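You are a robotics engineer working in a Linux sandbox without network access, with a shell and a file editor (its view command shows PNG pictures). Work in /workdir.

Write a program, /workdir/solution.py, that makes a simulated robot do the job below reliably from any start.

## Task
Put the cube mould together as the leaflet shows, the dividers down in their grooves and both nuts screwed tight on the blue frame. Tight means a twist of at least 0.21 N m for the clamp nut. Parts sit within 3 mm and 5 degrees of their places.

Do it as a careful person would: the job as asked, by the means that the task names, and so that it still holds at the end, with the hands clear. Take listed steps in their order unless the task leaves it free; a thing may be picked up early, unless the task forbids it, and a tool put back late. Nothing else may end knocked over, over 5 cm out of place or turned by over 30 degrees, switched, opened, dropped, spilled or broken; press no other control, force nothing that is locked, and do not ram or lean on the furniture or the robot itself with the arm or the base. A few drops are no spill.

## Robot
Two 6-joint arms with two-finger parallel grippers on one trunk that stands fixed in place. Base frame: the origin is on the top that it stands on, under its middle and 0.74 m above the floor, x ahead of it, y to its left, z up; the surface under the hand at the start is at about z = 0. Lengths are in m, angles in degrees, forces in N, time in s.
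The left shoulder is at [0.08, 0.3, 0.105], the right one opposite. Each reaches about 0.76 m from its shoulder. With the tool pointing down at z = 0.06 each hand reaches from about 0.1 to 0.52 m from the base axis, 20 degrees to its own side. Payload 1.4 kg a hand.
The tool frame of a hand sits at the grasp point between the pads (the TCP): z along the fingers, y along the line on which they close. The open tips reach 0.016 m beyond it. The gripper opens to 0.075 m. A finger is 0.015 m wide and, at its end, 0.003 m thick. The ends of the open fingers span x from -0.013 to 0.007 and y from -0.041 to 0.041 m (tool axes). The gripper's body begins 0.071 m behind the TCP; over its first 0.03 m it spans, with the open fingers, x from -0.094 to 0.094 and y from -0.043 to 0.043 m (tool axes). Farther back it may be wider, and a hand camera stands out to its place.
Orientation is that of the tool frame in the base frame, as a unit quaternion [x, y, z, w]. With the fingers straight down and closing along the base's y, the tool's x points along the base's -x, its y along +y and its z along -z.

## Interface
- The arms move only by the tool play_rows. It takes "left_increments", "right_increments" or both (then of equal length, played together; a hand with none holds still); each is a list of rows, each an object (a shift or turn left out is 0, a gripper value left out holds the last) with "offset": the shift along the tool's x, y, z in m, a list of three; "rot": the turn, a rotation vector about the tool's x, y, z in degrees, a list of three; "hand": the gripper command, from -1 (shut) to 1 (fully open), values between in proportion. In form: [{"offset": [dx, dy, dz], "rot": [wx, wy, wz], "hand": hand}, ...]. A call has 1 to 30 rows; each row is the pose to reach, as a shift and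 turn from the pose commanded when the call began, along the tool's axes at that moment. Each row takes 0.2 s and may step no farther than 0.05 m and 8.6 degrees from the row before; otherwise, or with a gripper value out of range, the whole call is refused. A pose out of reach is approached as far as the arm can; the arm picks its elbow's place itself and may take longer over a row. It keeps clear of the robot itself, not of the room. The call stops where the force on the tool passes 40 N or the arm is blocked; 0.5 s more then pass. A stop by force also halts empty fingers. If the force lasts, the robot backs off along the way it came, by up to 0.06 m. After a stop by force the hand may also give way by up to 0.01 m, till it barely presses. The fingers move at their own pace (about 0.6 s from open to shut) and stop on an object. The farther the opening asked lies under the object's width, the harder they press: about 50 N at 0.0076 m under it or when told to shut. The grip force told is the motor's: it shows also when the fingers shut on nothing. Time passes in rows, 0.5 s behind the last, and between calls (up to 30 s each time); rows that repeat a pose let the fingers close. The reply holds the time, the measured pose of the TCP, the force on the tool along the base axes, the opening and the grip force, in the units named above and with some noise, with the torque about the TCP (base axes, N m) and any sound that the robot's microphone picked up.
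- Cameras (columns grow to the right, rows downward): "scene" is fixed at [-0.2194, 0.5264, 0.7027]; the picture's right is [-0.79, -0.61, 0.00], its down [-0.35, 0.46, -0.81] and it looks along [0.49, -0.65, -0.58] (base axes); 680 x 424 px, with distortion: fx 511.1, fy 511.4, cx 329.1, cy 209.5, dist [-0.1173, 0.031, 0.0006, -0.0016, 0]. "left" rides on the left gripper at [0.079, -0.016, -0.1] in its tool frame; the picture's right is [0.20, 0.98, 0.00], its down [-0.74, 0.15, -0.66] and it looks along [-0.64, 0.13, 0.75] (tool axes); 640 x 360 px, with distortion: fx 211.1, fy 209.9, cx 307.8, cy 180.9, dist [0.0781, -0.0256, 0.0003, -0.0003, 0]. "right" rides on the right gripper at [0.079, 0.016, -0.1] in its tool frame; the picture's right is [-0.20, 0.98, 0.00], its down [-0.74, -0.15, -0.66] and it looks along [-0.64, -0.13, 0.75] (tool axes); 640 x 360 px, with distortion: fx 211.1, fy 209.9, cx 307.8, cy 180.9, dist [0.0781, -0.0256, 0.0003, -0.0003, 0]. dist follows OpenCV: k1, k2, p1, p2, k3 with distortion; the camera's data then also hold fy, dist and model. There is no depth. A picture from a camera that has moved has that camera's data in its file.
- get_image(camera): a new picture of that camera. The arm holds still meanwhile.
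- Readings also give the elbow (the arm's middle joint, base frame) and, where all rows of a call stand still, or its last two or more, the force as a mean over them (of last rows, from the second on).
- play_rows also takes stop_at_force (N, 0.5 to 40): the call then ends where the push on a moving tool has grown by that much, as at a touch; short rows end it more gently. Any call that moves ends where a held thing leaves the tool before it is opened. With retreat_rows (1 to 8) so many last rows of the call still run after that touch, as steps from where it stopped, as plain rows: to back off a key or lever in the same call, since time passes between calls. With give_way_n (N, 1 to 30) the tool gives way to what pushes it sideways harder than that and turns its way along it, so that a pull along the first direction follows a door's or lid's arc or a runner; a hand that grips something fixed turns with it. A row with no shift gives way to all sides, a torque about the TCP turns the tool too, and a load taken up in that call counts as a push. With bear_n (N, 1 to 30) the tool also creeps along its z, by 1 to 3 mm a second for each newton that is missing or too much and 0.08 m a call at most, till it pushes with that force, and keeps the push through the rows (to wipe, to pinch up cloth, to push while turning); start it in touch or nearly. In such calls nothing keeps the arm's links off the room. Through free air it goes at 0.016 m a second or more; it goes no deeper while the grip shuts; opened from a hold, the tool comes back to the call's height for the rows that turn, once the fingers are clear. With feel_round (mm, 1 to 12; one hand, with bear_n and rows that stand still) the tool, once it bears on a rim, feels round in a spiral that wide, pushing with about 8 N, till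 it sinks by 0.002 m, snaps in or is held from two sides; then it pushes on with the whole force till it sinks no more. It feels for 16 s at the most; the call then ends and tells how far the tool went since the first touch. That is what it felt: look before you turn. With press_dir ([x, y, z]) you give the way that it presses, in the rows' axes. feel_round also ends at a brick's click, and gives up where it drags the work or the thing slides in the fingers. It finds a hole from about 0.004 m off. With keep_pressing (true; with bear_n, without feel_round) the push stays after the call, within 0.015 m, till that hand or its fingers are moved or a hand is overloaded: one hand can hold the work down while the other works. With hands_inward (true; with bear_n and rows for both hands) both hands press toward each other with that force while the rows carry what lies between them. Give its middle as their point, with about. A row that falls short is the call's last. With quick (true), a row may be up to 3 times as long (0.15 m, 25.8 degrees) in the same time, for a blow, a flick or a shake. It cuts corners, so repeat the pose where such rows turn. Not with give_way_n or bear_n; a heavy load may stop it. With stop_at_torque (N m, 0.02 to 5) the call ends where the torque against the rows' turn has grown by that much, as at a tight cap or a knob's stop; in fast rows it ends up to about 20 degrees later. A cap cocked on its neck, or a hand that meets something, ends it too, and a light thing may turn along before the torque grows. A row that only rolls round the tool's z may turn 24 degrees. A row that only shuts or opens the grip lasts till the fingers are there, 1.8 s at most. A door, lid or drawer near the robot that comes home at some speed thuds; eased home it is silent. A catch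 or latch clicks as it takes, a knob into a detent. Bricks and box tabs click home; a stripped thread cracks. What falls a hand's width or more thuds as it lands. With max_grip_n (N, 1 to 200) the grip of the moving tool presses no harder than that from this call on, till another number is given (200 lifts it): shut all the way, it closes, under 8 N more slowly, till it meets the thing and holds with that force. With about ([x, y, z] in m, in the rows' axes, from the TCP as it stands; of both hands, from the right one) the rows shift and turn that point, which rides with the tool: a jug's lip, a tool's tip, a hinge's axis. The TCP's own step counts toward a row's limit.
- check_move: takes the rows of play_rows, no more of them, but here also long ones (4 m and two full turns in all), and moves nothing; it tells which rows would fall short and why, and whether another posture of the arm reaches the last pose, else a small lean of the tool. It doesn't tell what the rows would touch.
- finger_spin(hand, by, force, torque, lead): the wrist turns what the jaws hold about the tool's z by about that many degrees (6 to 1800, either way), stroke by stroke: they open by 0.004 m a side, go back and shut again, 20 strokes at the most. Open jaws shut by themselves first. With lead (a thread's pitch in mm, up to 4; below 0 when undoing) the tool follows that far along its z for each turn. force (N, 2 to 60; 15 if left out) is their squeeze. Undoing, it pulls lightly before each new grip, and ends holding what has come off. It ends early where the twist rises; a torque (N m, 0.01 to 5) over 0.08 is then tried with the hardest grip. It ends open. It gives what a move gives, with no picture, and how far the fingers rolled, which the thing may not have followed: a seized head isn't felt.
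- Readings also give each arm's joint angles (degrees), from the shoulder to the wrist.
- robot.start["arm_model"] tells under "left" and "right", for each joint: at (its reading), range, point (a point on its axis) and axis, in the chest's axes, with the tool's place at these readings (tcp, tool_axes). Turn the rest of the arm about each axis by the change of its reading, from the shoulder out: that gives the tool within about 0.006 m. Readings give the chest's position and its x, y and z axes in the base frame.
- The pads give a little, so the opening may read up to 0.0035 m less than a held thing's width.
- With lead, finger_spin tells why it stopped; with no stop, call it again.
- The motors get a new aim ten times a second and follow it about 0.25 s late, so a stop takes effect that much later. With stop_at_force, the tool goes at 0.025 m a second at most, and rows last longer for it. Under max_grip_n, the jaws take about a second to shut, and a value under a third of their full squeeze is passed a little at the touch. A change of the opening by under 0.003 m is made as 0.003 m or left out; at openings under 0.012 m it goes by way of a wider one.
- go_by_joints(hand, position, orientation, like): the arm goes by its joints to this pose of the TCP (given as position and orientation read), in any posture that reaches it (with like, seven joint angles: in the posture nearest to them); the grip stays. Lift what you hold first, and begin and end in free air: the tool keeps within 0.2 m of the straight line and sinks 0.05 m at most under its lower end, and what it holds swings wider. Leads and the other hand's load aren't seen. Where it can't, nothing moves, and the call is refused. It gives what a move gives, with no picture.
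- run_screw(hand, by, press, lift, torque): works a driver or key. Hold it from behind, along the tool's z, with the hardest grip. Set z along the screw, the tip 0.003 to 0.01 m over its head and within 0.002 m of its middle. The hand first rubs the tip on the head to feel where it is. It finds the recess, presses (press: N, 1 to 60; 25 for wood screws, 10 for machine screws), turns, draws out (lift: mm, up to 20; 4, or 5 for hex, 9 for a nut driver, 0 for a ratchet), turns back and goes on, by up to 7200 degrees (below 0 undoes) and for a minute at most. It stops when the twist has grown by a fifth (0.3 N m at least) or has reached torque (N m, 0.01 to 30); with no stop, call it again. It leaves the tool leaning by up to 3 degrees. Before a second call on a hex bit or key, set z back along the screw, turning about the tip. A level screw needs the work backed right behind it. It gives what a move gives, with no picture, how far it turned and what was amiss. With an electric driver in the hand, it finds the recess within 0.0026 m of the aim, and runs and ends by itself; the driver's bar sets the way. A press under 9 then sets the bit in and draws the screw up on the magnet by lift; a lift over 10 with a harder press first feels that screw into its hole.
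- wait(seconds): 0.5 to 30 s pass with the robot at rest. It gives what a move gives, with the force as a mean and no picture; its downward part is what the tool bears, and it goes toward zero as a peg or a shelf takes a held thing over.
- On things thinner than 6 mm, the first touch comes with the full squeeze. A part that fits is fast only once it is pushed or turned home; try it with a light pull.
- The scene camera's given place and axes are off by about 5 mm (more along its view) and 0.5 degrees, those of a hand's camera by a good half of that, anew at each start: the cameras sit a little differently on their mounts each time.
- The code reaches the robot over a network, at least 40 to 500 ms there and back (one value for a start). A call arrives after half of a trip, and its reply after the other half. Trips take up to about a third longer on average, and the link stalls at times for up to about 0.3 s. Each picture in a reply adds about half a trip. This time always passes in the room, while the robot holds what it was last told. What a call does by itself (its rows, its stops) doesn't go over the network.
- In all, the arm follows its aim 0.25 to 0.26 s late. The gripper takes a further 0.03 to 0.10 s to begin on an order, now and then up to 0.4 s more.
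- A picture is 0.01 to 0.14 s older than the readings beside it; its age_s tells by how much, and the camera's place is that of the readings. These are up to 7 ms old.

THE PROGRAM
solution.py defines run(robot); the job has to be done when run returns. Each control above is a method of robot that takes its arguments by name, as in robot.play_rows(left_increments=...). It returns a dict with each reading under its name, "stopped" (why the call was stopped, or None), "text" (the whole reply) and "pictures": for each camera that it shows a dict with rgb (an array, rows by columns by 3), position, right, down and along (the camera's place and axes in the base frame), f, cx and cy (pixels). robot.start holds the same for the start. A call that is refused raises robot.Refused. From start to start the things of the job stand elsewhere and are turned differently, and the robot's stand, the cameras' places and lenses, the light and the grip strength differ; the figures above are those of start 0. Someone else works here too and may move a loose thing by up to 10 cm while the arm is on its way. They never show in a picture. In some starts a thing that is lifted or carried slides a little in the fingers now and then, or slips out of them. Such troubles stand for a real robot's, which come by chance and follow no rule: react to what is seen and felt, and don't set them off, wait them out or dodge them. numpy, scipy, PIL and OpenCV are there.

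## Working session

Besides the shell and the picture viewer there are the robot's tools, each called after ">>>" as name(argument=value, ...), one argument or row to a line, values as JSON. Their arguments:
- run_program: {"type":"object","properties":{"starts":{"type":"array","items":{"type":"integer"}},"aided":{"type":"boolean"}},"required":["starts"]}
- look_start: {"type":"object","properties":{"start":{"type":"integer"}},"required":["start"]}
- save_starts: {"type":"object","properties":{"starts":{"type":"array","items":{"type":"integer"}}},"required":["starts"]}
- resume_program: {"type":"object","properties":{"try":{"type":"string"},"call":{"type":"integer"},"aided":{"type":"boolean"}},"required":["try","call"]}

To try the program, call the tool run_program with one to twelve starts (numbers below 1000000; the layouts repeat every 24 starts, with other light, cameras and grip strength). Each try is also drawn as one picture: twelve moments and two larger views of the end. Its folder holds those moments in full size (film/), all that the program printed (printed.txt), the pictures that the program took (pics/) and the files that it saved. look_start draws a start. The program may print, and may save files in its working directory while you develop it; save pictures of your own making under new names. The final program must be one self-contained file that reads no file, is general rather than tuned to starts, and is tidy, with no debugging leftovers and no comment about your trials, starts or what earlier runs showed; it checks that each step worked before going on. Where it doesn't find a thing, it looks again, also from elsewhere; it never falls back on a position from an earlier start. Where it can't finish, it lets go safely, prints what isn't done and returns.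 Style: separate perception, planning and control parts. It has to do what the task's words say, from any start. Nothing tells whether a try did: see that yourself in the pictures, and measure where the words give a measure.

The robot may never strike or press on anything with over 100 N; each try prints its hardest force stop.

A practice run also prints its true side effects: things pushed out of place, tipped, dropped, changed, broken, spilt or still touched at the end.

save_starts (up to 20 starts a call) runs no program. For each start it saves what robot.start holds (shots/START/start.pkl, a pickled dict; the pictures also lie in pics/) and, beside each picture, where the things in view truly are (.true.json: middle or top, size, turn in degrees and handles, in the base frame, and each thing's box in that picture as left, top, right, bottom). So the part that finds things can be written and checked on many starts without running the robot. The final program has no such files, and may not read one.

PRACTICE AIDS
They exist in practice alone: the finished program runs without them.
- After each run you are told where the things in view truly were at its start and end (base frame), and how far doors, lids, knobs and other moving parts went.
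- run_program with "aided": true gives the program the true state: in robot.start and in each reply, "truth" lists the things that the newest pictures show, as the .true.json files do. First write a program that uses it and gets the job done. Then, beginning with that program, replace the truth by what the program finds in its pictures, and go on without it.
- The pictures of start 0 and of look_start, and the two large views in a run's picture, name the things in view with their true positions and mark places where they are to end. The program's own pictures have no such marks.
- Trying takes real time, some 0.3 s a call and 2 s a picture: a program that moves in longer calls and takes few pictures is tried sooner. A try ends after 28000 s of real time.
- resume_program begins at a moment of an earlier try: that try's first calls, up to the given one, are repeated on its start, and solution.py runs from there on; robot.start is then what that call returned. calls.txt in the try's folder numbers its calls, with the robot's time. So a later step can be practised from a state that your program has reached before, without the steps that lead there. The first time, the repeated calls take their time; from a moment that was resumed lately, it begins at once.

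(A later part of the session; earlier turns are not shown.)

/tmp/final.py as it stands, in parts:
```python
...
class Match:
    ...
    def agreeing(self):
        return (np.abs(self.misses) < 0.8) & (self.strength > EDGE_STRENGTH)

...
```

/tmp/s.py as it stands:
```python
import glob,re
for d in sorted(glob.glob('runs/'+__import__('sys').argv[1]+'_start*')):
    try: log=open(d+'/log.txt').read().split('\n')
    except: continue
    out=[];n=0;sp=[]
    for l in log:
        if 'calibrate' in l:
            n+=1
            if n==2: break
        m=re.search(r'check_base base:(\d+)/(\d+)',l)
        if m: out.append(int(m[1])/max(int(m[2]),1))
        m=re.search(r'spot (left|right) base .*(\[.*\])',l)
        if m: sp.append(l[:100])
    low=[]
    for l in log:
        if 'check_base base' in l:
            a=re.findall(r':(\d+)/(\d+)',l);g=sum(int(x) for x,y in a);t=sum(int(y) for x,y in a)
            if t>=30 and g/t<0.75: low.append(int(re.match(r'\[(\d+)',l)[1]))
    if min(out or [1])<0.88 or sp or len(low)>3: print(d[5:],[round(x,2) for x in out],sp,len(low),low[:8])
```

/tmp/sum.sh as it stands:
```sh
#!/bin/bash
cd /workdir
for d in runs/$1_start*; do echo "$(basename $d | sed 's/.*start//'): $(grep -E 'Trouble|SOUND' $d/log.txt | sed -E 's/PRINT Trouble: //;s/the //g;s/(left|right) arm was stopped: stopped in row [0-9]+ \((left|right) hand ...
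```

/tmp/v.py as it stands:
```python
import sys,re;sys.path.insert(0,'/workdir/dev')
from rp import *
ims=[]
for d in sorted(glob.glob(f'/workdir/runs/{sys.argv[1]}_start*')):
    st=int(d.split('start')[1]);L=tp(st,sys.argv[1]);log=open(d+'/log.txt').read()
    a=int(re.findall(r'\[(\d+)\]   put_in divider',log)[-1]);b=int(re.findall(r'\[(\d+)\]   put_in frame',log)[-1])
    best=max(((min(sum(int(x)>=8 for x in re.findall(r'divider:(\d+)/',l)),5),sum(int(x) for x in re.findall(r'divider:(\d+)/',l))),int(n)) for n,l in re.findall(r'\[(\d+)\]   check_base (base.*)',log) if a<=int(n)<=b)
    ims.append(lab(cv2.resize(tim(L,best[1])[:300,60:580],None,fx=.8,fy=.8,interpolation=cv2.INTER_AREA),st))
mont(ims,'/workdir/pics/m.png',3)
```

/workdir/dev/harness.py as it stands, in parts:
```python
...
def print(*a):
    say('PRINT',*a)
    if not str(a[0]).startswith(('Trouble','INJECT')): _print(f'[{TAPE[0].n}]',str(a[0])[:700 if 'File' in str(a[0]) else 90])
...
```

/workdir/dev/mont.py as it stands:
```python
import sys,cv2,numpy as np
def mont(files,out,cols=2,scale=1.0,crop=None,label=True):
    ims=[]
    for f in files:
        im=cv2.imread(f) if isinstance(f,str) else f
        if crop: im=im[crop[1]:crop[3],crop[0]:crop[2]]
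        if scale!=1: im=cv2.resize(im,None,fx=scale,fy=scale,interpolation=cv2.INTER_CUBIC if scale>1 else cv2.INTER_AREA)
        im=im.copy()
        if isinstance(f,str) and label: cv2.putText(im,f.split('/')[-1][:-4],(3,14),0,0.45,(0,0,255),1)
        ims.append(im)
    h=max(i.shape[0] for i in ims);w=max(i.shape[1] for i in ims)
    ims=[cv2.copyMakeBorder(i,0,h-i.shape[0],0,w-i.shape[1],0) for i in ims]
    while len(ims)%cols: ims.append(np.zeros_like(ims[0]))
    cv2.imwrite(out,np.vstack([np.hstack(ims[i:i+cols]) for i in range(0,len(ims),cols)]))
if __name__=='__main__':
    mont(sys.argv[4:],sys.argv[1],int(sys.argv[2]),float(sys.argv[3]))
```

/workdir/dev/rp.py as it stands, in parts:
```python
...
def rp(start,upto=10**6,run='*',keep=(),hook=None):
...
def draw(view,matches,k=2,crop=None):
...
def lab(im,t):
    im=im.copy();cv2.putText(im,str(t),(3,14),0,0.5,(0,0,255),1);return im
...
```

```bash
cd /workdir; export OMP_NUM_THREADS=1; RUN=037 /tmp/l.sh 500005 200 245; echo; RUN=037 /tmp/l.sh 500013 355 450; cat src/f_arm.py
```

```text
[202] work_in True depth [4.66] miss [-0.5 0.2 0.4 -0.1 0. -0.1] F [-0.3 0. -1.3]
[204] work_in True depth [12.97 8.24] miss [0.5 0.3 -2.1 -0.8 -0.5 -0.2] F [0.7 0.8 -0.2]
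[206] load True d:47/52 [-0.7 0.3 -0.8]
[206] cb base:43/46 w:185/197 w:215/226 d:46/48 d:61/62 
[207] work_in True depth [6.43] miss [-0. 1.6 0.6 -0. -0.2 0. ] F [0.2 0.3 -1.2]
[208] work_in True depth [5.93] miss [0.1 1.8 1.1 -0.1 -0. 0.1] F [0. 0.7 0.5]
[209] work_in True depth [6.62] miss [-0.4 1.8 0.4 0. -0.1 0.1] F [0. 0.1 0.1]
[210] press_down miss [-0.2 2.1 -0.4 0.2 -0.2 0.2] F [0.7 -0.3 2.3]
[214] cb d:56/56 base:41/45 w:185/197 w:224/229 d:47/49 d:59/60 d:56/56 [-0.1 -0. -0.7 -0.4 0. -0.2]
[214] cb base:41/45 w:185/197 w:222/228 d:47/49 d:59/60 d:56/56 
[214] put_in d [-0.3 -0.3 -0.2 -0.1 -0. -0.2]
[214] search []
[214] search []
[214] hold d right cost 5.3 -> base (0.084,0.000,0.012,0) up [0. 0. 1.]
[214] take_up d right lean 30 at [-0. -2.6 46.5] width 6 fallen False
[217] spot right holder (0.457,-0.490,-0.000,-51) [1.6 0.8 0. -0. -0. 0.1]
[221] close_on True gap 0.0055 miss [-1. -0.1 -1.1 -0.1 0.2 0.1]
[221] PRINT Trouble: the right arm cannot reach there
[222] search []
[222] search []
[222] hold d right cost 0.0 -> base (0.084,0.000,0.012,0) up [0. 0. 1.]
[225] load True d:63/70 [-0.6 -0.2 0.2]
[225] cb base:28/28 w:197/203 w:171/182 d:42/48 d:61/62 d:58/59 
[228] load True d:60/68 [-0.6 -0.3 0.1]
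[228] cb base:28/29 w:200/204 w:165/168 d:47/52 d:61/62 d:61/62 
[230] work_in True depth [3.22] miss [-0.1 -0.2 1.8 -0.2 0.3 0.1] F [-0.8 0. 0. ]
[232] work_in True depth [11.62 7.28] miss [0.6 -0.2 -1. -0.4 0. -0.2] F [2.2 1. -1.2]
[234] load True d:43/49 [-0.4 -1.5 -2.9]
[234] cb base:30/31 w:182/193 w:176/193 d:35/39 d:46/48 d:45/45 
[235] work_in True depth [4.87] miss [-0.4 2.8 2.1 0.8 0.3 0. ] F [-0.4 0.7 -1.6]
[236] work_in True depth [4.29] miss [-0.1 3.1 2.7 0.7 0.2 0.1] F [0.6 0.6 -0.4]
[237] work_in True depth [3.82] miss [0.1 3.1 3.2 0.8 0.1 0. ] F [0.6 -0.4 -0.8]
[238] work_in True depth [3.14] miss [0.8 2.9 3.9 1. 0. 0. ] F [0.9 0.5 -1.2]
[239] press_down miss [0.3 3.5 1.4 1. 0. 0. ] F [-1.7 -0.5 3.5]
[243] cb d:52/52 base:32/32 w:205/218 w:181/192 d:38/42 d:48/48 d:59/60 d:52/52 [-0. 0. 0.3 0.3 -0. 0. ]
[243] cb base:32/32 w:206/218 w:181/192 d:38/42 d:48/48 d:59/60 d:55/57 
[243] put_in d [-0.2 -0.2 -0.1 -0.1 0. -0.1]
[243] search []
[243] search []
[243] hold frame right cost 3.8 -> base (0.000,0.000,0.062,0) up [0. 0. 1.]
[243] take_up frame right lean 36 at [-2.43 33. 18.56] width 16 fallen False

[356] load True nut:26/27 [0.5 -0.5 -0.1]
[356] cb 
[359] press_down miss [-0.1 -0.3 -0.6 -0.1 -0.1 -0. ] F [0.8 0.8 1. ]
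[363] spot left nut (0.448,0.113,0.000,16) [-0.7 -0.3 0. 0. 0. 0. ]
[363] search []
[363] search []
[363] hold nut right cost 2.2 -> base (0.120,0.000,0.082,0) up [0. 0. 1.]
[363] take_up nut right lean 30 at [-2.6 0. 18.86] width 29 fallen False
[366] spot right nut (0.451,0.112,0.000,16) [2.3 -1.6 0. 0. 0. -0. ]
[371] close_on True gap 0.0283 miss [-3.6 -0.8 -0.1 0.2 -0.6 -0.3]
[373] take_up gap 0.0283 sag [1.67 1.15 0.59] F [-3.5 -2.6 -1.5] M [-0.04 -0.02 0.01]
[375] load False nut:12/51 [0. 0. 0.]
[378] load False nut:10/51 [0. 0. 0.]
[381] cb base:52/95 frame:290/317 w:102/114 w:62/68 nut:36/42 d:33/34 d:39/39 d:0/20 d:0/17 
[383] load True nut:15/50 [-1.8 0.8 1.2]
[383] cb frame:98/98 d:15/24 
[386] load False nut:11/47 [-1.8 0.8 1.2]
[389] work_in True depth [3.66 3.66] miss [2.1 0.5 1.8 -0.1 -0.9 -0.9] F [-0.7 0.5 -0.1]
[390] load False nut:3/45 [-1.8 0.8 1.2]
[393] load True nut:11/44 [-2.2 1.7 -0.1]
[393] cb frame:98/98 d:15/24 
[396] load False nut:10/49 [-2.2 1.6 -0.1]
[399] work_in True depth [6.1 6.1] miss [3.2 0.4 -0.6 0.2 -0.6 -0.4] F [-0.7 0.5 -1.7]
[400] load False nut:7/50 [-2.2 1.6 -0.1]
[402] hold nut right cost 0.0 -> table (0.467,-0.444,0.000,-165) up [0. 0. 1.]
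[404] load True nut:23/36 [0.2 1. -6.9]
[404] cb 
[409] press_down miss [-0.9 1.4 0.3 0.2 0.5 -0. ] F [1.8 -0.4 3.1]
[413] spot right nut (0.468,-0.443,0.000,-165) [-1.2 -0.6 0. -0. 0. -0. ]
[413] PRINT Trouble: the nut does not go into its place
[414] search []
[414] search []
[414] hold nut right cost 0.0 -> base (0.120,0.000,0.082,0) up [0. 0. 1.]
[414] take_up nut right lean 0 at [-3. 0. 20.] width 29 fallen False
[416] spot right nut (0.468,-0.441,0.000,-165) [-0.5 -2.1 0. -0. 0. -0. ]
[422] close_on True gap 0.0286 miss [0.7 -0.9 1.1 0.1 0.1 0.1]
[424] take_up gap 0.0286 sag [1.82 -0.19 5.57] F [-0.1 -0.3 -0.8] M [0. 0.05 0. ]
[426] load True nut:25/25 [-0.3 -0.4 -0. ]
[426] cb base:91/92 frame:298/302 w:21/27 nut:13/16 d:39/42 d:34/42 d:1/21 
[429] load True nut:25/25 [-0.3 -0.5 0.1]
[429] cb base:85/90 frame:293/295 w:25/27 nut:2/2 d:39/42 d:29/42 d:0/21 
[432] work_in True depth [3.59 3.59] miss [-0.1 0.2 1.9 0. -0.2 0.2] F [1.2 0.1 -0.2]
[433] load True nut:24/25 [-0.2 -0.5 0.2]
[433] cb base:67/82 frame:278/281 w:24/28 d:39/42 d:31/40 d:4/21 
[434] work_in True depth [3.63] miss [0.6 0.2 3.4 -0. -0.3 0.1] F [2.8 0.8 1.5]
[435] press_down miss [0.8 0.2 -0.2 0. -0.4 0. ] F [3.3 0.4 5.7]
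[439] cb nut:40/42 base:91/91 frame:305/306 w:25/26 nut:40/42 nut:23/26 d:40/42 d:35/41 d:0/21 [0.1 0.2 -0.6 1.2 0.8 0. ]
[439] cb base:91/91 frame:305/306 w:25/26 nut:40/42 nut:23/26 d:40/42 d:35/41 d:0/21 
[439] put_in nut [0.2 0.3 -0.1 0. 0. 0. ]
[439] search []
[439] search []
[442] cb nut:42/42 base:24/24 frame:114/115 nut:42/42 d:0/24 [-0.1 -0.1 0.1 -0.2 -0. 0. ]
[445] reach_for right span 252 lean 0
# ======================================================================================
# Control: one arm
# ======================================================================================

ROW_SHIFT, ROW_TURN, MOST_ROWS = 0.04, 8 * DEG, 30
SIDEWAYS = np.array([1, 1, 0, 0, 0, 1])
MOST_SAG = spread(15, 5)


class Trouble(Exception):
    """A step did not go as planned."""


class NoRoute(Trouble):
    """An arm has no free way to where it should go."""


class OutOfReach(Trouble):
    """An arm cannot take a posture that was planned."""


class Failure(Exception):
    """The job cannot be finished."""


class Arm:
    """Moves one arm. It keeps the pose last commanded (the aim), which has to lead the soft arm by its sag."""

    def __init__(self, robot, world, side):
        self.robot, self.world, self.side = robot, world, side
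        self.skew, self.sag = np.zeros(6), np.zeros(6)
        self.note(robot.start)
        self.aim = self.measured

    def note(self, reply):
        self.measured = pose(Rotation.from_quat(reply[f"{self.side}_orientation"]).as_matrix(),
                             reply[f"{self.side}_position"])
        self.force = np.array(reply[f"{self.side}_ft_force"])
        self.moment = np.array(reply[f"{self.side}_moment"])
        self.world.gaps[self.side] = reply[f"{self.side}_finger_gap"]
        self.world.note_joints(self.side, arm_joints(self.side, self.measured) + self.skew)

    @property
    def gap(self):
        return self.world.gaps[self.side]

    @property
    def joints(self):
        return self.world.joints[self.side]

    @property
    def tool(self):
        """Where the tool really is."""
        return self.world.pose(self.side)

    @property
    def load(self):
        return self.world.load(self.side)

    @property
    def load_gone(self):
        return self.load is not None and self.gap < self.load.pinch.width - 4 * MM

    def tool_for(self, frame):
        """The tool pose that has the thing in the hand at this pose."""
        return frame @ inverse(self.world.local_pose(self.load))

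    def look(self):
        view = self.world.view(self.side, self.robot.get_image(camera=self.side)["pictures"][self.side])
        self.skew = view.joints - arm_joints(self.side, self.measured)
        return view

    def play(self, aims, opening=None, **options):
        """Goes through the aims, one to a row, with rows in between where a step is too long."""
        aims = [aim for start, end in itertools.pairwise([self.aim] + aims) for aim in line(start, end, ROW_SHIFT)]
        grip = {} if opening is None else {"hand": float(np.clip(2 * opening / FULL_GAP - 1, -1, 1))}
        for first in range(0, len(aims), MOST_ROWS):
            batch = aims[first:first + MOST_ROWS]
            steps = [inverse(self.aim) @ aim for aim in batch]
            rows = [{"offset": step[:3, 3].tolist(), "rot": (turn_of(step) / DEG).tolist(), **grip} for step in steps]
            reply = self.robot.play_rows(**{f"{self.side}_increments": rows}, **options)
            self.note(reply)
            self.aim = batch[-1]
            if reply["stopped"]:
                self.aim = self.measured
                raise Trouble(f"the {self.side} arm was stopped: {reply['stopped']}")
            if "out of reach" in reply["text"]:
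                self.aim = self.measured
                self.refuse(self.joints, arm_joints(self.side, aims[-1]))
                raise OutOfReach(f"the {self.side} arm fell short of its way")
            if self.load_gone:
                raise Trouble(f"the {self.load.shape.name} is no longer in the hand")

    def grip(self, opening, **options):
        self.play([self.aim] * 4, opening, **options)

    def aim_at(self, joints):
        """The aim for a posture; it leads by as much of the sag as stays within reach."""
        tool = arm_frames(self.side, np.clip(joints - self.skew, JOINT_LOW, JOINT_HIGH))[-1]
        aims = (displaced(tool, share * self.sag) for share in (1, 0.75, 0.5, 0.25))
        return next((aim for aim in aims if joint_room(arm_joints(self.side, aim)) > 0), tool)

    def aim_for(self, tool):
        """The aim that brings the tool really to this pose."""
        joints = self.world.joints_for(self.side, tool)
        if joint_room(joints) < 0.5 * DEG:
            raise OutOfReach(f"the {self.side} arm cannot reach there")
        return self.aim_at(joints)

    def follow(self, route, opening=None):
        """Goes through postures, straight in joint space, easing into each."""
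        aims, start = [self.aim], self.joints
        for end in route:
            count = int(travel_length(start, end) / 0.004) + 2
            fine = [self.aim_at(joints) for joints in np.linspace(start, end, count)]
            for index, (here, ahead) in enumerate(itertools.pairwise(fine)):
                shift, angle = separation(aims[-1], ahead)
                easing = min(1.0, (0.25 if end is route[-1] else 0.45) + 0.05 * (count - index))
                if shift > ROW_SHIFT * easing or angle > ROW_TURN * easing:
                    aims.append(here)
            aims.append(fine[-1])
            start = end
        self.play(aims[1:] + aims[-1:], opening)

    def travel(self, postures, opening=None):
        """Goes to the first of some postures to which there is a free route."""
        self.get_clear()
        space = Space(self.world, self.side, max(self.gap, opening or 0))
        postures = (joints for joints in postures if joint_room(joints) > 0 and space.clearance(joints) > -3 * MM)
        for joints in itertools.islice(postures, 4):
            route = space.route(self.joints, joints)
            if route:
                return self.follow(route, opening)
        raise NoRoute(f"the {self.side} arm has no free route")

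    def go_to(self, tool, opening=None):
        """Travels to a true tool pose. If there is no route, later plans keep away from that posture."""
        joints = self.world.joints_for(self.side, tool)
        try:
            self.travel([joints], opening)
        except NoRoute:
            self.refuse(joints)
            raise

    def refuse(self, *postures):
        self.world.refused[self.side] += [joints for joints in postures if joints is not None]

    def rise(self, height):
        """Goes straight up, as far as it can."""
        tools = [raised(self.tool, share * height) for share in np.arange(1, 0, -0.125)]
        with contextlib.suppress(OutOfReach):
            self.trace([tool for tool in tools if joint_room(self.world.joints_for(self.side, tool)) > DEG][:1])

    def get_clear(self):
        """Goes straight up until neither the hand nor its load is close to anything, if that helps."""
        space = Space(self.world, self.side, self.gap)
        for height in np.arange(0, 0.09, 0.01):
            joints = self.world.joints_for(self.side, raised(self.tool, height))
            if joint_room(joints) > DEG and space.clearance(joints) > 5 * MM:
                if height:
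                    self.rise(height + 0.004)
                return

    def trace(self, tools, step=0.01, opening=None, **options):
        """Takes the tool straight through these true poses."""
        aims = [self.aim] + [self.aim_for(tool) for tool in tools]
        aims = [aim for start, end in itertools.pairwise(aims) for aim in line(start, end, step)]
        self.play(aims + (aims[-1:] or [self.aim]), opening, **options)

    def allow_for_miss(self, tool, gain=0.8):
        """Takes the tool's miss of this pose into the sag."""
        self.sag = np.clip(self.sag + gain * offset(tool, self.tool), -MOST_SAG, MOST_SAG)

    def settle(self, tools, tolerance=1.2 * MM, tries=3, step=0.01):
        """Goes through poses in free air and corrects the aim until the tool is really at the last."""
        self.trace(tools, step)
        for _ in range(tries):
            shift, angle = separation(self.tool, tools[-1])
            if shift + 0.03 * angle < tolerance:
                break
            self.allow_for_miss(tools[-1])
            self.trace(tools[-1:])

    def relax(self):
        """Stops pushing or carrying: the aim goes to where the arm is."""
        self.sag = np.zeros(6)
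        self.play(line(self.aim, self.measured, 0.006))


def line(start, end, step):
    """Poses along the straight way between two poses, without the first."""
    shift, angle = separation(start, end)
    count = int(max(shift / step, angle / min(ROW_TURN, step * 5))) + 1
    return [blend(start, end, (index + 1) / count) for index in range(count)]
```

```bash
cd /workdir; export OMP_NUM_THREADS=1; cat > /tmp/b.py <<'E'
import sys;sys.path.insert(0,'/workdir/dev')
from rp import *
K=(366,375,383,390,404,426)
ns,job,fits,L=rp(500013,427,'037',keep=K)
ims=[]
for n in K:
    c=[(v,M) for v,M in fits[n] if len(M)==1 and M[0].thing.shape is ns['NUT']]
    v,M=c[0]
    print(n,[(int(M[0].agreeing.sum()),len(M[0].edges)) for v,M in c][:31])
    ims.append(lab(draw(v,M,3,(150,120)),n))
mont(ims,'/workdir/pics/m.png',3)
E
python3 /tmp/b.py
```

```text
366 [(39, 45), (16, 43), (40, 45)]
375 [(12, 33), (14, 34), (11, 34), (14, 32), (11, 46), (13, 32), (13, 33), (7, 41), (7, 29), (12, 43), (13, 33), (12, 33), (13, 37), (15, 34), (19, 50), (11, 31), (12, 32), (9, 33), (11, 23), (20, 49), (13, 44), (9, 31), (11, 52), (10, 31), (12, 51), (11, 45), (5, 40), (12, 45), (7, 30), (12, 51)]
383 [(16, 34), (17, 34), (18, 34), (10, 30), (27, 37), (23, 32), (17, 28), (12, 38), (7, 28), (13, 45), (21, 33), (22, 33), (28, 38), (8, 24), (10, 39), (19, 28), (19, 28), (22, 35), (18, 26), (14, 38), (8, 41), (12, 42), (7, 41), (10, 41), (14, 51), (13, 47), (6, 41), (14, 51), (8, 41), (15, 50)]
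390 [(12, 37), (12, 30), (12, 37), (8, 25), (13, 45), (12, 37), (12, 37), (12, 37), (8, 28), (12, 37), (10, 34), (11, 34), (15, 36), (6, 23), (15, 35), (7, 24), (5, 19), (2, 28), (5, 19), (4, 32), (11, 51), (9, 43), (9, 53), (5, 39), (17, 49), (8, 47), (5, 45), (8, 47), (8, 37), (3, 45)]
404 [(23, 36)]
426 [(25, 25), (25, 25)]
```

View /workdir/pics/m.png

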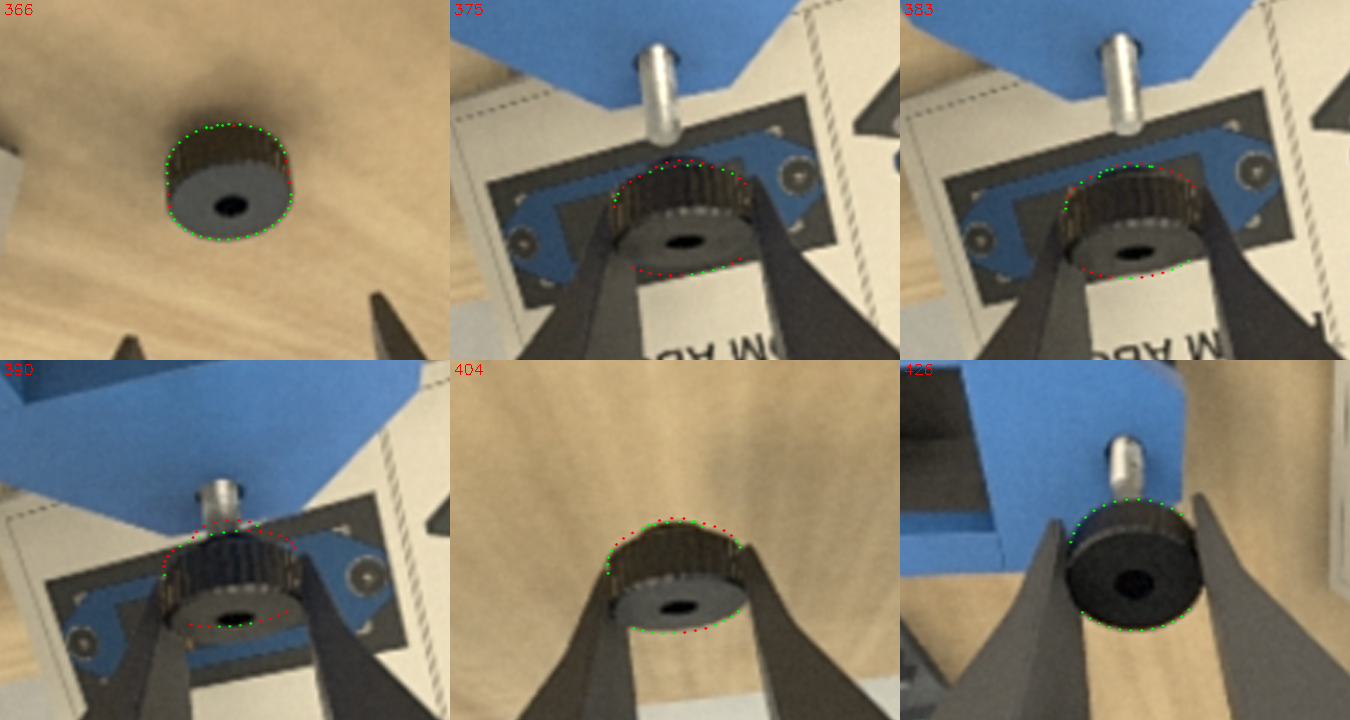

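>>> run_program(
  starts=[600000,600002,600003,600005,600006,600010,600012,600013,600014,600016,600018,600020],
)

```text
start 600000: the program ran to its end; ended at 1588 s after 646 calls; force stops 0; side effects: none; picture: runs/038_start600000/film.png
truly, at the start (base frame, m): mould base middle [0.215, -0.244, 0.047], turned -106.0 degrees; grooved wall middle [0.313, 0.184, 0.025], turned 15.0 degrees; grooved wall middle [0.232, 0.069, 0.025], turned -7.0 degrees; mould divider middle [0.281, -0.502, 0.035], turned -126.0 degrees; mould divider middle [0.255, -0.537, 0.035], turned -126.0 degrees; mould divider middle [0.23, -0.573, 0.035], turned -126.0 degrees; mould divider middle [0.204, -0.608, 0.035], turned -126.0 degrees; filling frame middle [0.415, -0.386, 0.006], turned -100.0 degrees; clamp nut middle [0.405, 0.025, 0.008], turned -39.0 degrees; clamp nut middle [0.4, -0.168, 0.008], turned 137.0 degrees; leaflet middle [0.598, -0.259, 0.133], turned -91.0 degrees; divider holder middle [0.242, -0.555, 0.011], turned -126.0 degrees
truly, at the end (base frame, m): mould base middle [0.215, -0.244, 0.047], turned -106.0 degrees; grooved wall middle [0.247, -0.254, 0.037], turned -106.0 degrees; grooved wall middle [0.183, -0.236, 0.037], turned 74.0 degrees; mould divider middle [0.191, -0.325, 0.037], turned -106.0 degrees; mould divider middle [0.207, -0.272, 0.037], turned -106.0 degrees; mould divider middle [0.238, -0.164, 0.037], turned -106.0 degrees; mould divider middle [0.222, -0.218, 0.037], turned -106.0 degrees; filling frame middle [0.215, -0.245, 0.068], turned 74.0 degrees; clamp nut middle [0.249, -0.129, 0.082], turned -88.0 degrees; clamp nut middle [0.181, -0.36, 0.082], turned 38.0 degrees; divider holder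 middle [0.242, -0.556, 0.011], turned -126.0 degrees
[646] The mould is assembled.

start 600002: the program ran to its end; ended at 1454 s after 651 calls; force stops 0; side effects: none; picture: runs/038_start600002/film.png
truly, at the start (base frame, m): mould base middle [0.395, 0.221, 0.047], turned 22.0 degrees; grooved wall middle [0.707, 0.228, 0.025], turned 153.0 degrees; grooved wall middle [0.495, 0.543, 0.025], turned -175.0 degrees; mould divider middle [0.219, 0.097, 0.035], turned -132.0 degrees; mould divider middle [0.19, 0.064, 0.035], turned -132.0 degrees; mould divider middle [0.16, 0.031, 0.035], turned -132.0 degrees; mould divider middle [0.131, -0.001, 0.035], turned -132.0 degrees; filling frame middle [0.202, -0.123, 0.006], turned -135.0 degrees; clamp nut middle [0.33, 0.384, 0.008], turned 43.0 degrees; clamp nut middle [0.586, 0.324, 0.008], turned 46.0 degrees; leaflet middle [0.535, -0.027, 0.133], turned -138.0 degrees; divider holder middle [0.175, 0.048, 0.011], turned -132.0 degrees
truly, at the end (base frame, m): mould base middle [0.395, 0.221, 0.047], turned 22.0 degrees; grooved wall middle [0.383, 0.252, 0.037], turned 22.0 degrees; grooved wall middle [0.408, 0.191, 0.037], turned -158.0 degrees; mould divider middle [0.474, 0.253, 0.037], turned -158.0 degrees; mould divider middle [0.421, 0.232, 0.037], turned -158.0 degrees; mould divider middle [0.37, 0.211, 0.037], turned -158.0 degrees; filling frame middle [0.395, 0.221, 0.068], turned 22.0 degrees; clamp nut middle [0.284, 0.177, 0.082], turned 33.0 degrees; clamp nut middle [0.507, 0.266, 0.082], turned 144.0 degrees
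[651] The mould is assembled.

start 600003: the program ran to its end; ended at 1639 s after 776 calls; force stops 0; side effects: none; picture: runs/038_start600003/film.png
truly, at the start (base frame, m): mould base middle [0.274, -0.324, 0.047], turned 8.0 degrees; grooved wall middle [0.444, 0.089, 0.025], turned -39.0 degrees; grooved wall middle [0.145, 0.009, 0.025], turned -70.0 degrees; mould divider middle [0.18, -0.465, 0.035], turned -66.0 degrees; mould divider middle [0.197, -0.505, 0.035], turned -66.0 degrees; mould divider middle [0.215, -0.546, 0.035], turned -66.0 degrees; mould divider middle [0.233, -0.586, 0.035], turned -66.0 degrees; filling frame middle [0.528, -0.602, 0.006], turned -39.0 degrees; clamp nut middle [0.38, -0.145, 0.008], turned -175.0 degrees; clamp nut middle [0.386, -0.196, 0.008], turned 111.0 degrees; leaflet middle [0.604, -0.253, 0.133], turned -88.0 degrees; divider holder middle [0.206, -0.525, 0.011], turned -66.0 degrees
truly, at the end (base frame, m): mould base middle [0.274, -0.324, 0.047], turned 8.0 degrees; grooved wall middle [0.269, -0.291, 0.037], turned 8.0 degrees; grooved wall middle [0.279, -0.356, 0.037], turned -172.0 degrees; mould divider middle [0.302, -0.32, 0.037], turned 8.0 degrees; mould divider middle [0.246, -0.328, 0.037], turned -172.0 degrees; mould divider middle [0.357, -0.312, 0.037], turned -172.0 degrees; filling frame middle [0.274, -0.324, 0.068], turned 8.0 degrees; clamp nut middle [0.155, -0.341, 0.082], turned 87.0 degrees; clamp nut middle [0.392, -0.307, 0.082], turned -124.0 degrees; divider holder middle [0.206, -0.525, 0.011], turned -66.0 degrees
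[776] The mould is assembled.

start 600005: the program ran to its end; ended at 1260 s after 576 calls; force stops 0; side effects: none; picture: runs/038_start600005/film.png
truly, at the start (base frame, m): mould base middle [0.311, -0.266, 0.047], turned 131.0 degrees; grooved wall middle [0.488, 0.106, 0.025], turned 170.0 degrees; grooved wall middle [0.127, 0.086, 0.025], turned 86.0 degrees; mould divider middle [0.196, -0.483, 0.035], turned -124.0 degrees; mould divider middle [0.172, -0.519, 0.035], turned -124.0 degrees; mould divider middle [0.147, -0.556, 0.035], turned -124.0 degrees; mould divider middle [0.123, -0.593, 0.035], turned -124.0 degrees; filling frame middle [0.465, -0.593, 0.006], turned 26.0 degrees; clamp nut middle [0.287, -0.021, 0.008], turned 34.0 degrees; clamp nut middle [0.269, -0.081, 0.008], turned -156.0 degrees; leaflet middle [0.567, -0.242, 0.133], turned -90.0 degrees; divider holder middle [0.16, -0.538, 0.011], turned -124.0 degrees
truly, at the end (base frame, m): mould base middle [0.311, -0.266, 0.047], turned 131.0 degrees; grooved wall middle [0.286, -0.288, 0.037], turned 131.0 degrees; grooved wall middle [0.337, -0.245, 0.037], turned -49.0 degrees; mould divider middle [0.256, -0.204, 0.037], turned -50.0 degrees; mould divider middle [0.366, -0.331, 0.037], turned -49.0 degrees; mould divider middle [0.293, -0.245, 0.037], turned -50.0 degrees; mould divider middle [0.33, -0.287, 0.037], turned -49.0 degrees; filling frame middle [0.312, -0.266, 0.068], turned -49.0 degrees; clamp nut middle [0.39, -0.357, 0.082], turned 82.0 degrees; clamp nut middle [0.233, -0.175, 0.082], turned -177.0 degrees; divider holder middle [0.159, -0.538, 0.011], turned -124.0 degrees
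[576] The mould is assembled.

start 600006: the program ran to its end; ended at 1248 s after 563 calls; force stops 0; side effects: none; picture: runs/038_start600006/film.png
truly, at the start (base frame, m): mould base middle [0.255, -0.07, 0.047], turned -76.0 degrees; grooved wall middle [0.405, 0.237, 0.025], turned 169.0 degrees; grooved wall middle [0.231, 0.258, 0.025], turned -88.0 degrees; mould divider middle [0.231, -0.303, 0.035], turned -113.0 degrees; mould divider middle [0.213, -0.343, 0.035], turned -113.0 degrees; mould divider middle [0.196, -0.384, 0.035], turned -113.0 degrees; mould divider middle [0.179, -0.424, 0.035], turned -113.0 degrees; filling frame middle [0.504, -0.424, 0.006], turned -143.0 degrees; clamp nut middle [0.156, 0.138, 0.008], turned -92.0 degrees; clamp nut middle [0.387, -0.049, 0.008], turned -168.0 degrees; divider holder middle [0.205, -0.364, 0.011], turned -113.0 degrees; leaflet middle [0.605, -0.058, 0.133], turned -89.0 degrees
truly, at the end (base frame, m): mould base middle [0.255, -0.07, 0.047], turned -76.0 degrees; grooved wall middle [0.223, -0.077, 0.037], turned 104.0 degrees; grooved wall middle [0.287, -0.061, 0.037], turned -75.0 degrees; mould divider middle [0.248, -0.042, 0.037], turned -77.0 degrees; mould divider middle [0.262, -0.097, 0.037], turned -76.0 degrees; mould divider middle [0.276, -0.151, 0.037], turned -76.0 degrees; mould divider middle [0.234, 0.012, 0.037], turned -76.0 degrees; filling frame middle [0.255, -0.07, 0.068], turned -75.0 degrees; clamp nut middle [0.225, 0.047, 0.082], turned 48.0 degrees; clamp nut middle [0.285, -0.186, 0.082], turned 131.0 degrees; divider holder middle [0.205, -0.364, 0.011], turned -113.0 degrees
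[563] The mould is assembled.

start 600010: the program ran to its end; ended at 1353 s after 613 calls; force stops 0; side effects: none; picture: runs/038_start600010/film.png
truly, at the start (base frame, m): mould base middle [0.295, -0.058, 0.047], turned 72.0 degrees; grooved wall middle [0.42, 0.206, 0.025], turned 89.0 degrees; grooved wall middle [0.217, 0.229, 0.025], turned -106.0 degrees; mould divider middle [0.264, -0.302, 0.035], turned -95.0 degrees; mould divider middle [0.26, -0.346, 0.035], turned -95.0 degrees; mould divider middle [0.257, -0.39, 0.035], turned -95.0 degrees; mould divider middle [0.253, -0.433, 0.035], turned -95.0 degrees; filling frame middle [0.468, -0.38, 0.006], turned -3.0 degrees; clamp nut middle [0.309, 0.149, 0.008], turned 120.0 degrees; clamp nut middle [0.546, 0.235, 0.008], turned 31.0 degrees; divider holder middle [0.259, -0.368, 0.011], turned -95.0 degrees; leaflet middle [0.572, -0.098, 0.133], turned -92.0 degrees
truly, at the end (base frame, m): mould base middle [0.295, -0.058, 0.047], turned 72.0 degrees; grooved wall middle [0.264, -0.048, 0.037], turned 72.0 degrees; grooved wall middle [0.327, -0.068, 0.037], turned -108.0 degrees; mould divider middle [0.304, -0.032, 0.037], turned -108.0 degrees; mould divider middle [0.321, 0.022, 0.037], turned -108.0 degrees; filling frame middle [0.295, -0.059, 0.068], turned 72.0 degrees; clamp nut middle [0.259, -0.173, 0.082], turned 40.0 degrees; clamp nut middle [0.332, 0.056, 0.082], turned -173.0 degrees; divider holder middle [0.259, -0.367, 0.011], turned -95.0 degrees
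[613] The mould is assembled.

start 600012: the program ran to its end; ended at 1287 s after 591 calls; force stops 0; side effects: none; picture: runs/038_start600012/film.png
truly, at the start (base frame, m): mould base middle [0.292, -0.292, 0.047], turned 145.0 degrees; grooved wall middle [0.437, 0.154, 0.025], turned 25.0 degrees; grooved wall middle [0.127, -0.005, 0.025], turned -90.0 degrees; mould divider middle [0.193, -0.473, 0.035], turned -80.0 degrees; mould divider middle [0.201, -0.516, 0.035], turned -80.0 degrees; mould divider middle [0.208, -0.559, 0.035], turned -80.0 degrees; mould divider middle [0.216, -0.603, 0.035], turned -80.0 degrees; filling frame middle [0.348, -0.646, 0.006], turned -104.0 degrees; clamp nut middle [0.335, -0.069, 0.008], turned -19.0 degrees; clamp nut middle [0.101, -0.174, 0.008], turned 20.0 degrees; leaflet middle [0.598, -0.192, 0.133], turned -93.0 degrees; divider holder middle [0.205, -0.538, 0.011], turned -80.0 degrees
truly, at the end (base frame, m): mould base middle [0.292, -0.292, 0.047], turned 145.0 degrees; grooved wall middle [0.311, -0.266, 0.037], turned -35.0 degrees; grooved wall middle [0.273, -0.32, 0.037], turned 145.0 degrees; mould divider middle [0.269, -0.277, 0.037], turned -35.0 degrees; filling frame middle [0.291, -0.292, 0.068], turned -35.0 degrees; clamp nut middle [0.194, -0.223, 0.082], turned -44.0 degrees; divider holder middle [0.205, -0.537, 0.011], turned -80.0 degrees
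[591] The mould is assembled.

start 600013: the program ran to its end; ended at 1289 s after 602 calls; force stops 0; side effects: none; picture: runs/038_start600013/film.png
truly, at the start (base frame, m): mould base middle [0.336, -0.172, 0.047], turned -49.0 degrees; grooved wall middle [0.173, 0.064, 0.025], turned 144.0 degrees; grooved wall middle [0.182, -0.181, 0.025], turned 141.0 degrees; mould divider middle [0.425, -0.466, 0.035], turned -51.0 degrees; mould divider middle [0.452, -0.501, 0.035], turned -51.0 degrees; mould divider middle [0.48, -0.535, 0.035], turned -51.0 degrees; filling frame middle [0.642, -0.377, 0.006], turned 14.0 degrees; clamp nut middle [0.388, -0.037, 0.008], turned -75.0 degrees; clamp nut middle [0.517, -0.172, 0.008], turned -2.0 degrees; leaflet middle [0.533, 0.038, 0.133], turned -45.0 degrees; divider holder middle [0.438, -0.483, 0.011], turned -51.0 degrees
truly, at the end (base frame, m): mould base middle [0.336, -0.172, 0.047], turned -49.0 degrees; grooved wall middle [0.36, -0.15, 0.037], turned -49.0 degrees; grooved wall middle [0.31, -0.194, 0.037], turned 131.0 degrees; filling frame middle [0.336, -0.173, 0.068], turned 131.0 degrees; clamp nut middle [0.257, -0.082, 0.082], turned -114.0 degrees; clamp nut middle [0.414, -0.263, 0.082], turned -59.0 degrees; divider holder middle [0.44, -0.487, 0.011], turned -50.0 degrees
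[602] The mould is assembled.

start 600014: the program ran to its end; ended at 1332 s after 624 calls; force stops 0; side effects: none; picture: runs/038_start600014/film.png
truly, at the start (base frame, m): mould base middle [0.339, -0.03, 0.047], turned -90.0 degrees; grooved wall middle [0.423, 0.313, 0.025], turned -127.0 degrees; grooved wall middle [0.138, -0.036, 0.025], turned 88.0 degrees; mould divider middle [0.241, -0.238, 0.035], turned -87.0 degrees; mould divider middle [0.244, -0.282, 0.035], turned -87.0 degrees; mould divider middle [0.246, -0.326, 0.035], turned -87.0 degrees; mould divider middle [0.248, -0.37, 0.035], turned -87.0 degrees; filling frame middle [0.498, -0.428, 0.006], turned -31.0 degrees; clamp nut middle [0.326, 0.176, 0.008], turned 15.0 degrees; clamp nut middle [0.377, -0.229, 0.008], turned 151.0 degrees; divider holder middle [0.245, -0.304, 0.011], turned -87.0 degrees; leaflet middle [0.588, -0.057, 0.133], turned -90.0 degrees
truly, at the end (base frame, m): mould base middle [0.339, -0.03, 0.047], turned -90.0 degrees; grooved wall middle [0.373, -0.03, 0.037], turned -90.0 degrees; grooved wall middle [0.306, -0.029, 0.037], turned 90.0 degrees; mould divider middle [0.339, -0.002, 0.037], turned -90.0 degrees; mould divider middle [0.339, -0.057, 0.037], turned -91.0 degrees; mould divider middle [0.339, -0.114, 0.037], turned -91.0 degrees; mould divider middle [0.34, 0.055, 0.037], turned -91.0 degrees; filling frame middle [0.34, -0.029, 0.068], turned 90.0 degrees; clamp nut middle [0.34, 0.09, 0.082], turned 174.0 degrees; clamp nut middle [0.339, -0.15, 0.082], turned -118.0 degrees; divider holder middle [0.245, -0.304, 0.011], turned -87.0 degrees
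[624] The mould is assembled.

start 600016: the program ran to its end; ended at 1414 s after 619 calls; force stops 0; side effects: none; picture: runs/038_start600016/film.png
truly, at the start (base frame, m): mould base middle [0.29, -0.07, 0.047], turned 81.0 degrees; grooved wall middle [0.132, -0.029, 0.025], turned 119.0 degrees; grooved wall middle [0.218, 0.337, 0.025], turned 121.0 degrees; mould divider middle [0.319, -0.297, 0.035], turned -119.0 degrees; mould divider middle [0.297, -0.336, 0.035], turned -119.0 degrees; mould divider middle [0.276, -0.374, 0.035], turned -119.0 degrees; mould divider middle [0.254, -0.413, 0.035], turned -119.0 degrees; filling frame middle [0.441, -0.281, 0.006], turned -87.0 degrees; clamp nut middle [0.371, 0.185, 0.008], turned -24.0 degrees; clamp nut middle [0.292, 0.139, 0.008], turned -118.0 degrees; divider holder middle [0.286, -0.355, 0.011], turned -119.0 degrees; leaflet middle [0.604, -0.05, 0.133], turned -90.0 degrees
truly, at the end (base frame, m): mould base middle [0.29, -0.07, 0.047], turned 81.0 degrees; grooved wall middle [0.257, -0.065, 0.037], turned 81.0 degrees; grooved wall middle [0.322, -0.076, 0.037], turned -99.0 degrees; mould divider middle [0.294, -0.043, 0.037], turned -100.0 degrees; mould divider middle [0.303, 0.013, 0.037], turned -100.0 degrees; mould divider middle [0.286, -0.098, 0.037], turned -100.0 degrees; mould divider middle [0.276, -0.153, 0.037], turned -100.0 degrees; filling frame middle [0.29, -0.069, 0.068], turned 81.0 degrees; clamp nut middle [0.309, 0.048, 0.082], turned 142.0 degrees; clamp nut middle [0.27, -0.188, 0.082], turned -145.0 degrees; divider holder middle [0.286, -0.355, 0.011], turned -119.0 degrees
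[619] The mould is assembled.

start 600018: the program ran to its end; ended at 1321 s after 622 calls; force stops 0; side effects: none; picture: runs/038_start600018/film.png
truly, at the start (base frame, m): mould base middle [0.28, -0.089, 0.047], turned -105.0 degrees; grooved wall middle [0.147, 0.126, 0.025], turned -172.0 degrees; grooved wall middle [0.455, 0.188, 0.025], turned -2.0 degrees; mould divider middle [0.194, -0.363, 0.035], turned -107.0 degrees; mould divider middle [0.181, -0.405, 0.035], turned -107.0 degrees; mould divider middle [0.169, -0.447, 0.035], turned -107.0 degrees; mould divider middle [0.156, -0.49, 0.035], turned -107.0 degrees; filling frame middle [0.404, -0.47, 0.006], turned -21.0 degrees; clamp nut middle [0.408, -0.228, 0.008], turned 21.0 degrees; clamp nut middle [0.415, 0.108, 0.008], turned 127.0 degrees; divider holder middle [0.175, -0.426, 0.011], turned -107.0 degrees
truly, at the end (base frame, m): mould base middle [0.28, -0.089, 0.047], turned -105.0 degrees; grooved wall middle [0.248, -0.08, 0.037], turned 74.0 degrees; grooved wall middle [0.311, -0.098, 0.037], turned -105.0 degrees; mould divider middle [0.287, -0.062, 0.037], turned 74.0 degrees; mould divider middle [0.302, -0.008, 0.037], turned 74.0 degrees; mould divider middle [0.257, -0.17, 0.037], turned -106.0 degrees; mould divider middle [0.273, -0.116, 0.037], turned -106.0 degrees; filling frame middle [0.28, -0.09, 0.068], turned 75.0 degrees; clamp nut middle [0.248, -0.205, 0.082], turned 8.0 degrees; clamp nut middle [0.312, 0.027, 0.082], turned 57.0 degrees; divider holder middle [0.175, -0.426, 0.011], turned -107.0 degrees
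[622] The mould is assembled.

start 600020: the program ran to its end; ended at 1268 s after 572 calls; force stops 0; side effects: none; picture: runs/038_start600020/film.png
truly, at the start (base frame, m): mould base middle [0.183, -0.035, 0.047], turned -90.0 degrees; grooved wall middle [0.38, 0.22, 0.025], turned -84.0 degrees; grooved wall middle [0.23, 0.23, 0.025], turned 18.0 degrees; mould divider middle [0.242, -0.25, 0.035], turned -96.0 degrees; mould divider middle [0.237, -0.293, 0.035], turned -96.0 degrees; mould divider middle [0.233, -0.337, 0.035], turned -96.0 degrees; filling frame middle [0.354, -0.223, 0.006], turned -87.0 degrees; clamp nut middle [0.339, 0.038, 0.008], turned 18.0 degrees; clamp nut middle [0.465, 0.318, 0.008], turned -126.0 degrees; divider holder middle [0.235, -0.315, 0.011], turned -96.0 degrees; leaflet middle [0.548, 0.016, 0.133], turned -92.0 degrees
truly, at the end (base frame, m): mould base middle [0.183, -0.035, 0.047], turned -90.0 degrees; grooved wall middle [0.15, -0.035, 0.037], turned 90.0 degrees; grooved wall middle [0.217, -0.034, 0.037], turned -90.0 degrees; mould divider middle [0.184, -0.063, 0.037], turned -90.0 degrees; mould divider middle [0.184, -0.006, 0.037], turned 90.0 degrees; mould divider middle [0.183, 0.05, 0.037], turned 90.0 degrees; mould divider middle [0.184, -0.119, 0.037], turned -90.0 degrees; filling frame middle [0.184, -0.035, 0.068], turned 90.0 degrees; clamp nut middle [0.184, -0.155, 0.082], turned -17.0 degrees; clamp nut middle [0.183, 0.085, 0.082], turned 115.0 degrees; divider holder middle [0.235, -0.315, 0.011], turned -96.0 degrees
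[572] The mould is assembled.
```

```bash
cd /workdir; export OMP_NUM_THREADS=1; bash /tmp/sum.sh 038; python3 /tmp/s.py 038 | cut -c1-200; python3 /tmp/v.py 038; ls runs/038_start600012/film | tr '\n' ' '; cp /tmp/final.py solution.py; python3 -m pyflakes solution.py 2>&1 | head; sed -n 1,30p solution.py; grep -n "open(\|pickle\|print(\|truth\|import " solution.py
```

```text
600000: [60] SOUND ['heard: thud'];[60] SLIP; tw .45 .52 .51 .49 
600002: [323] nut does not sit in its place; tw .4 .67 .7 .69 
600003:  tw .32 .6 .46 .56 
600005:  tw .45 .57 .56 .49 
600006:  tw .38 .62 .52 .56 
600010: [55] SLIP; tw .45 .59 .47 .52 
600012:  tw .54 .56 .49 .59 
600013: [221] frame moved;[241] SLIP; tw .44 .67 .59 .62 
600014:  tw .47 .46 .45 .45 
600016:  tw .33 .41 .4 .39 
600018: [305] SLIP; tw .47 .51 .46 .5 
600020:  tw .45 .52 .55 .6 
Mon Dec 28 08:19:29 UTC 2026
038_start600012 [1.0, 0.95, 1.0, 1.0, 1.0, 0.79, 1.0, 1.0] [] 0 []
038_start600016 [1.0, 1.0, 1.0, 1.0, 0.98, 1.0, 0.99, 0.99] [] 9 [311, 342, 420, 435, 464, 489, 506, 512]
00_0s.png 01_33s.png 02_99s.png 03_140s.png 04_208s.png 05_290s.png 06_443s.png 07_614s.png 08_766s.png 09_901s.png 10_1120s.png 11_1287s.png 
python3.13: No module named pyflakes
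"""Assembles the cube mould: two walls, four dividers, the filling frame and two clamp nuts.

The file has five parts: geometry, models (arm and things), perception, planning and control.
All lengths are in metres and all angles in radians. Poses are 4 x 4 matrices.
"""
import collections
import contextlib
import functools
import itertools

import cv2
import numpy as np
from scipy.optimize import linear_sum_assignment
from scipy.spatial import ConvexHull
from scipy.spatial.distance import cdist
from scipy.spatial.transform import Rotation

# ======================================================================================
# Geometry
# ======================================================================================

MM = 0.001
DEG = np.pi / 180
X, Y, Z = np.eye(3)
DOWN = np.diag([-1.0, 1.0, -1.0])


def turn(vector):
    """Rotation matrix of a rotation vector."""
    return cv2.Rodrigues(np.asarray(vector, float))[0]
6:import collections
7:import contextlib
8:import functools
9:import itertools
11:import cv2
12:import numpy as np
13:from scipy.optimize import linear_sum_assignment
14:from scipy.spatial import ConvexHull
15:from scipy.spatial.distance import cdist
16:from scipy.spatial.transform import Rotation
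2094:                print(f"Trouble: {trouble}")
2328:                print(f"Trouble: {reason}")
2726:        print("Not done: " + "; ".join(undone) if undone else "The mould is assembled.")
2742:        print(f"Giving up: {reason}")
```

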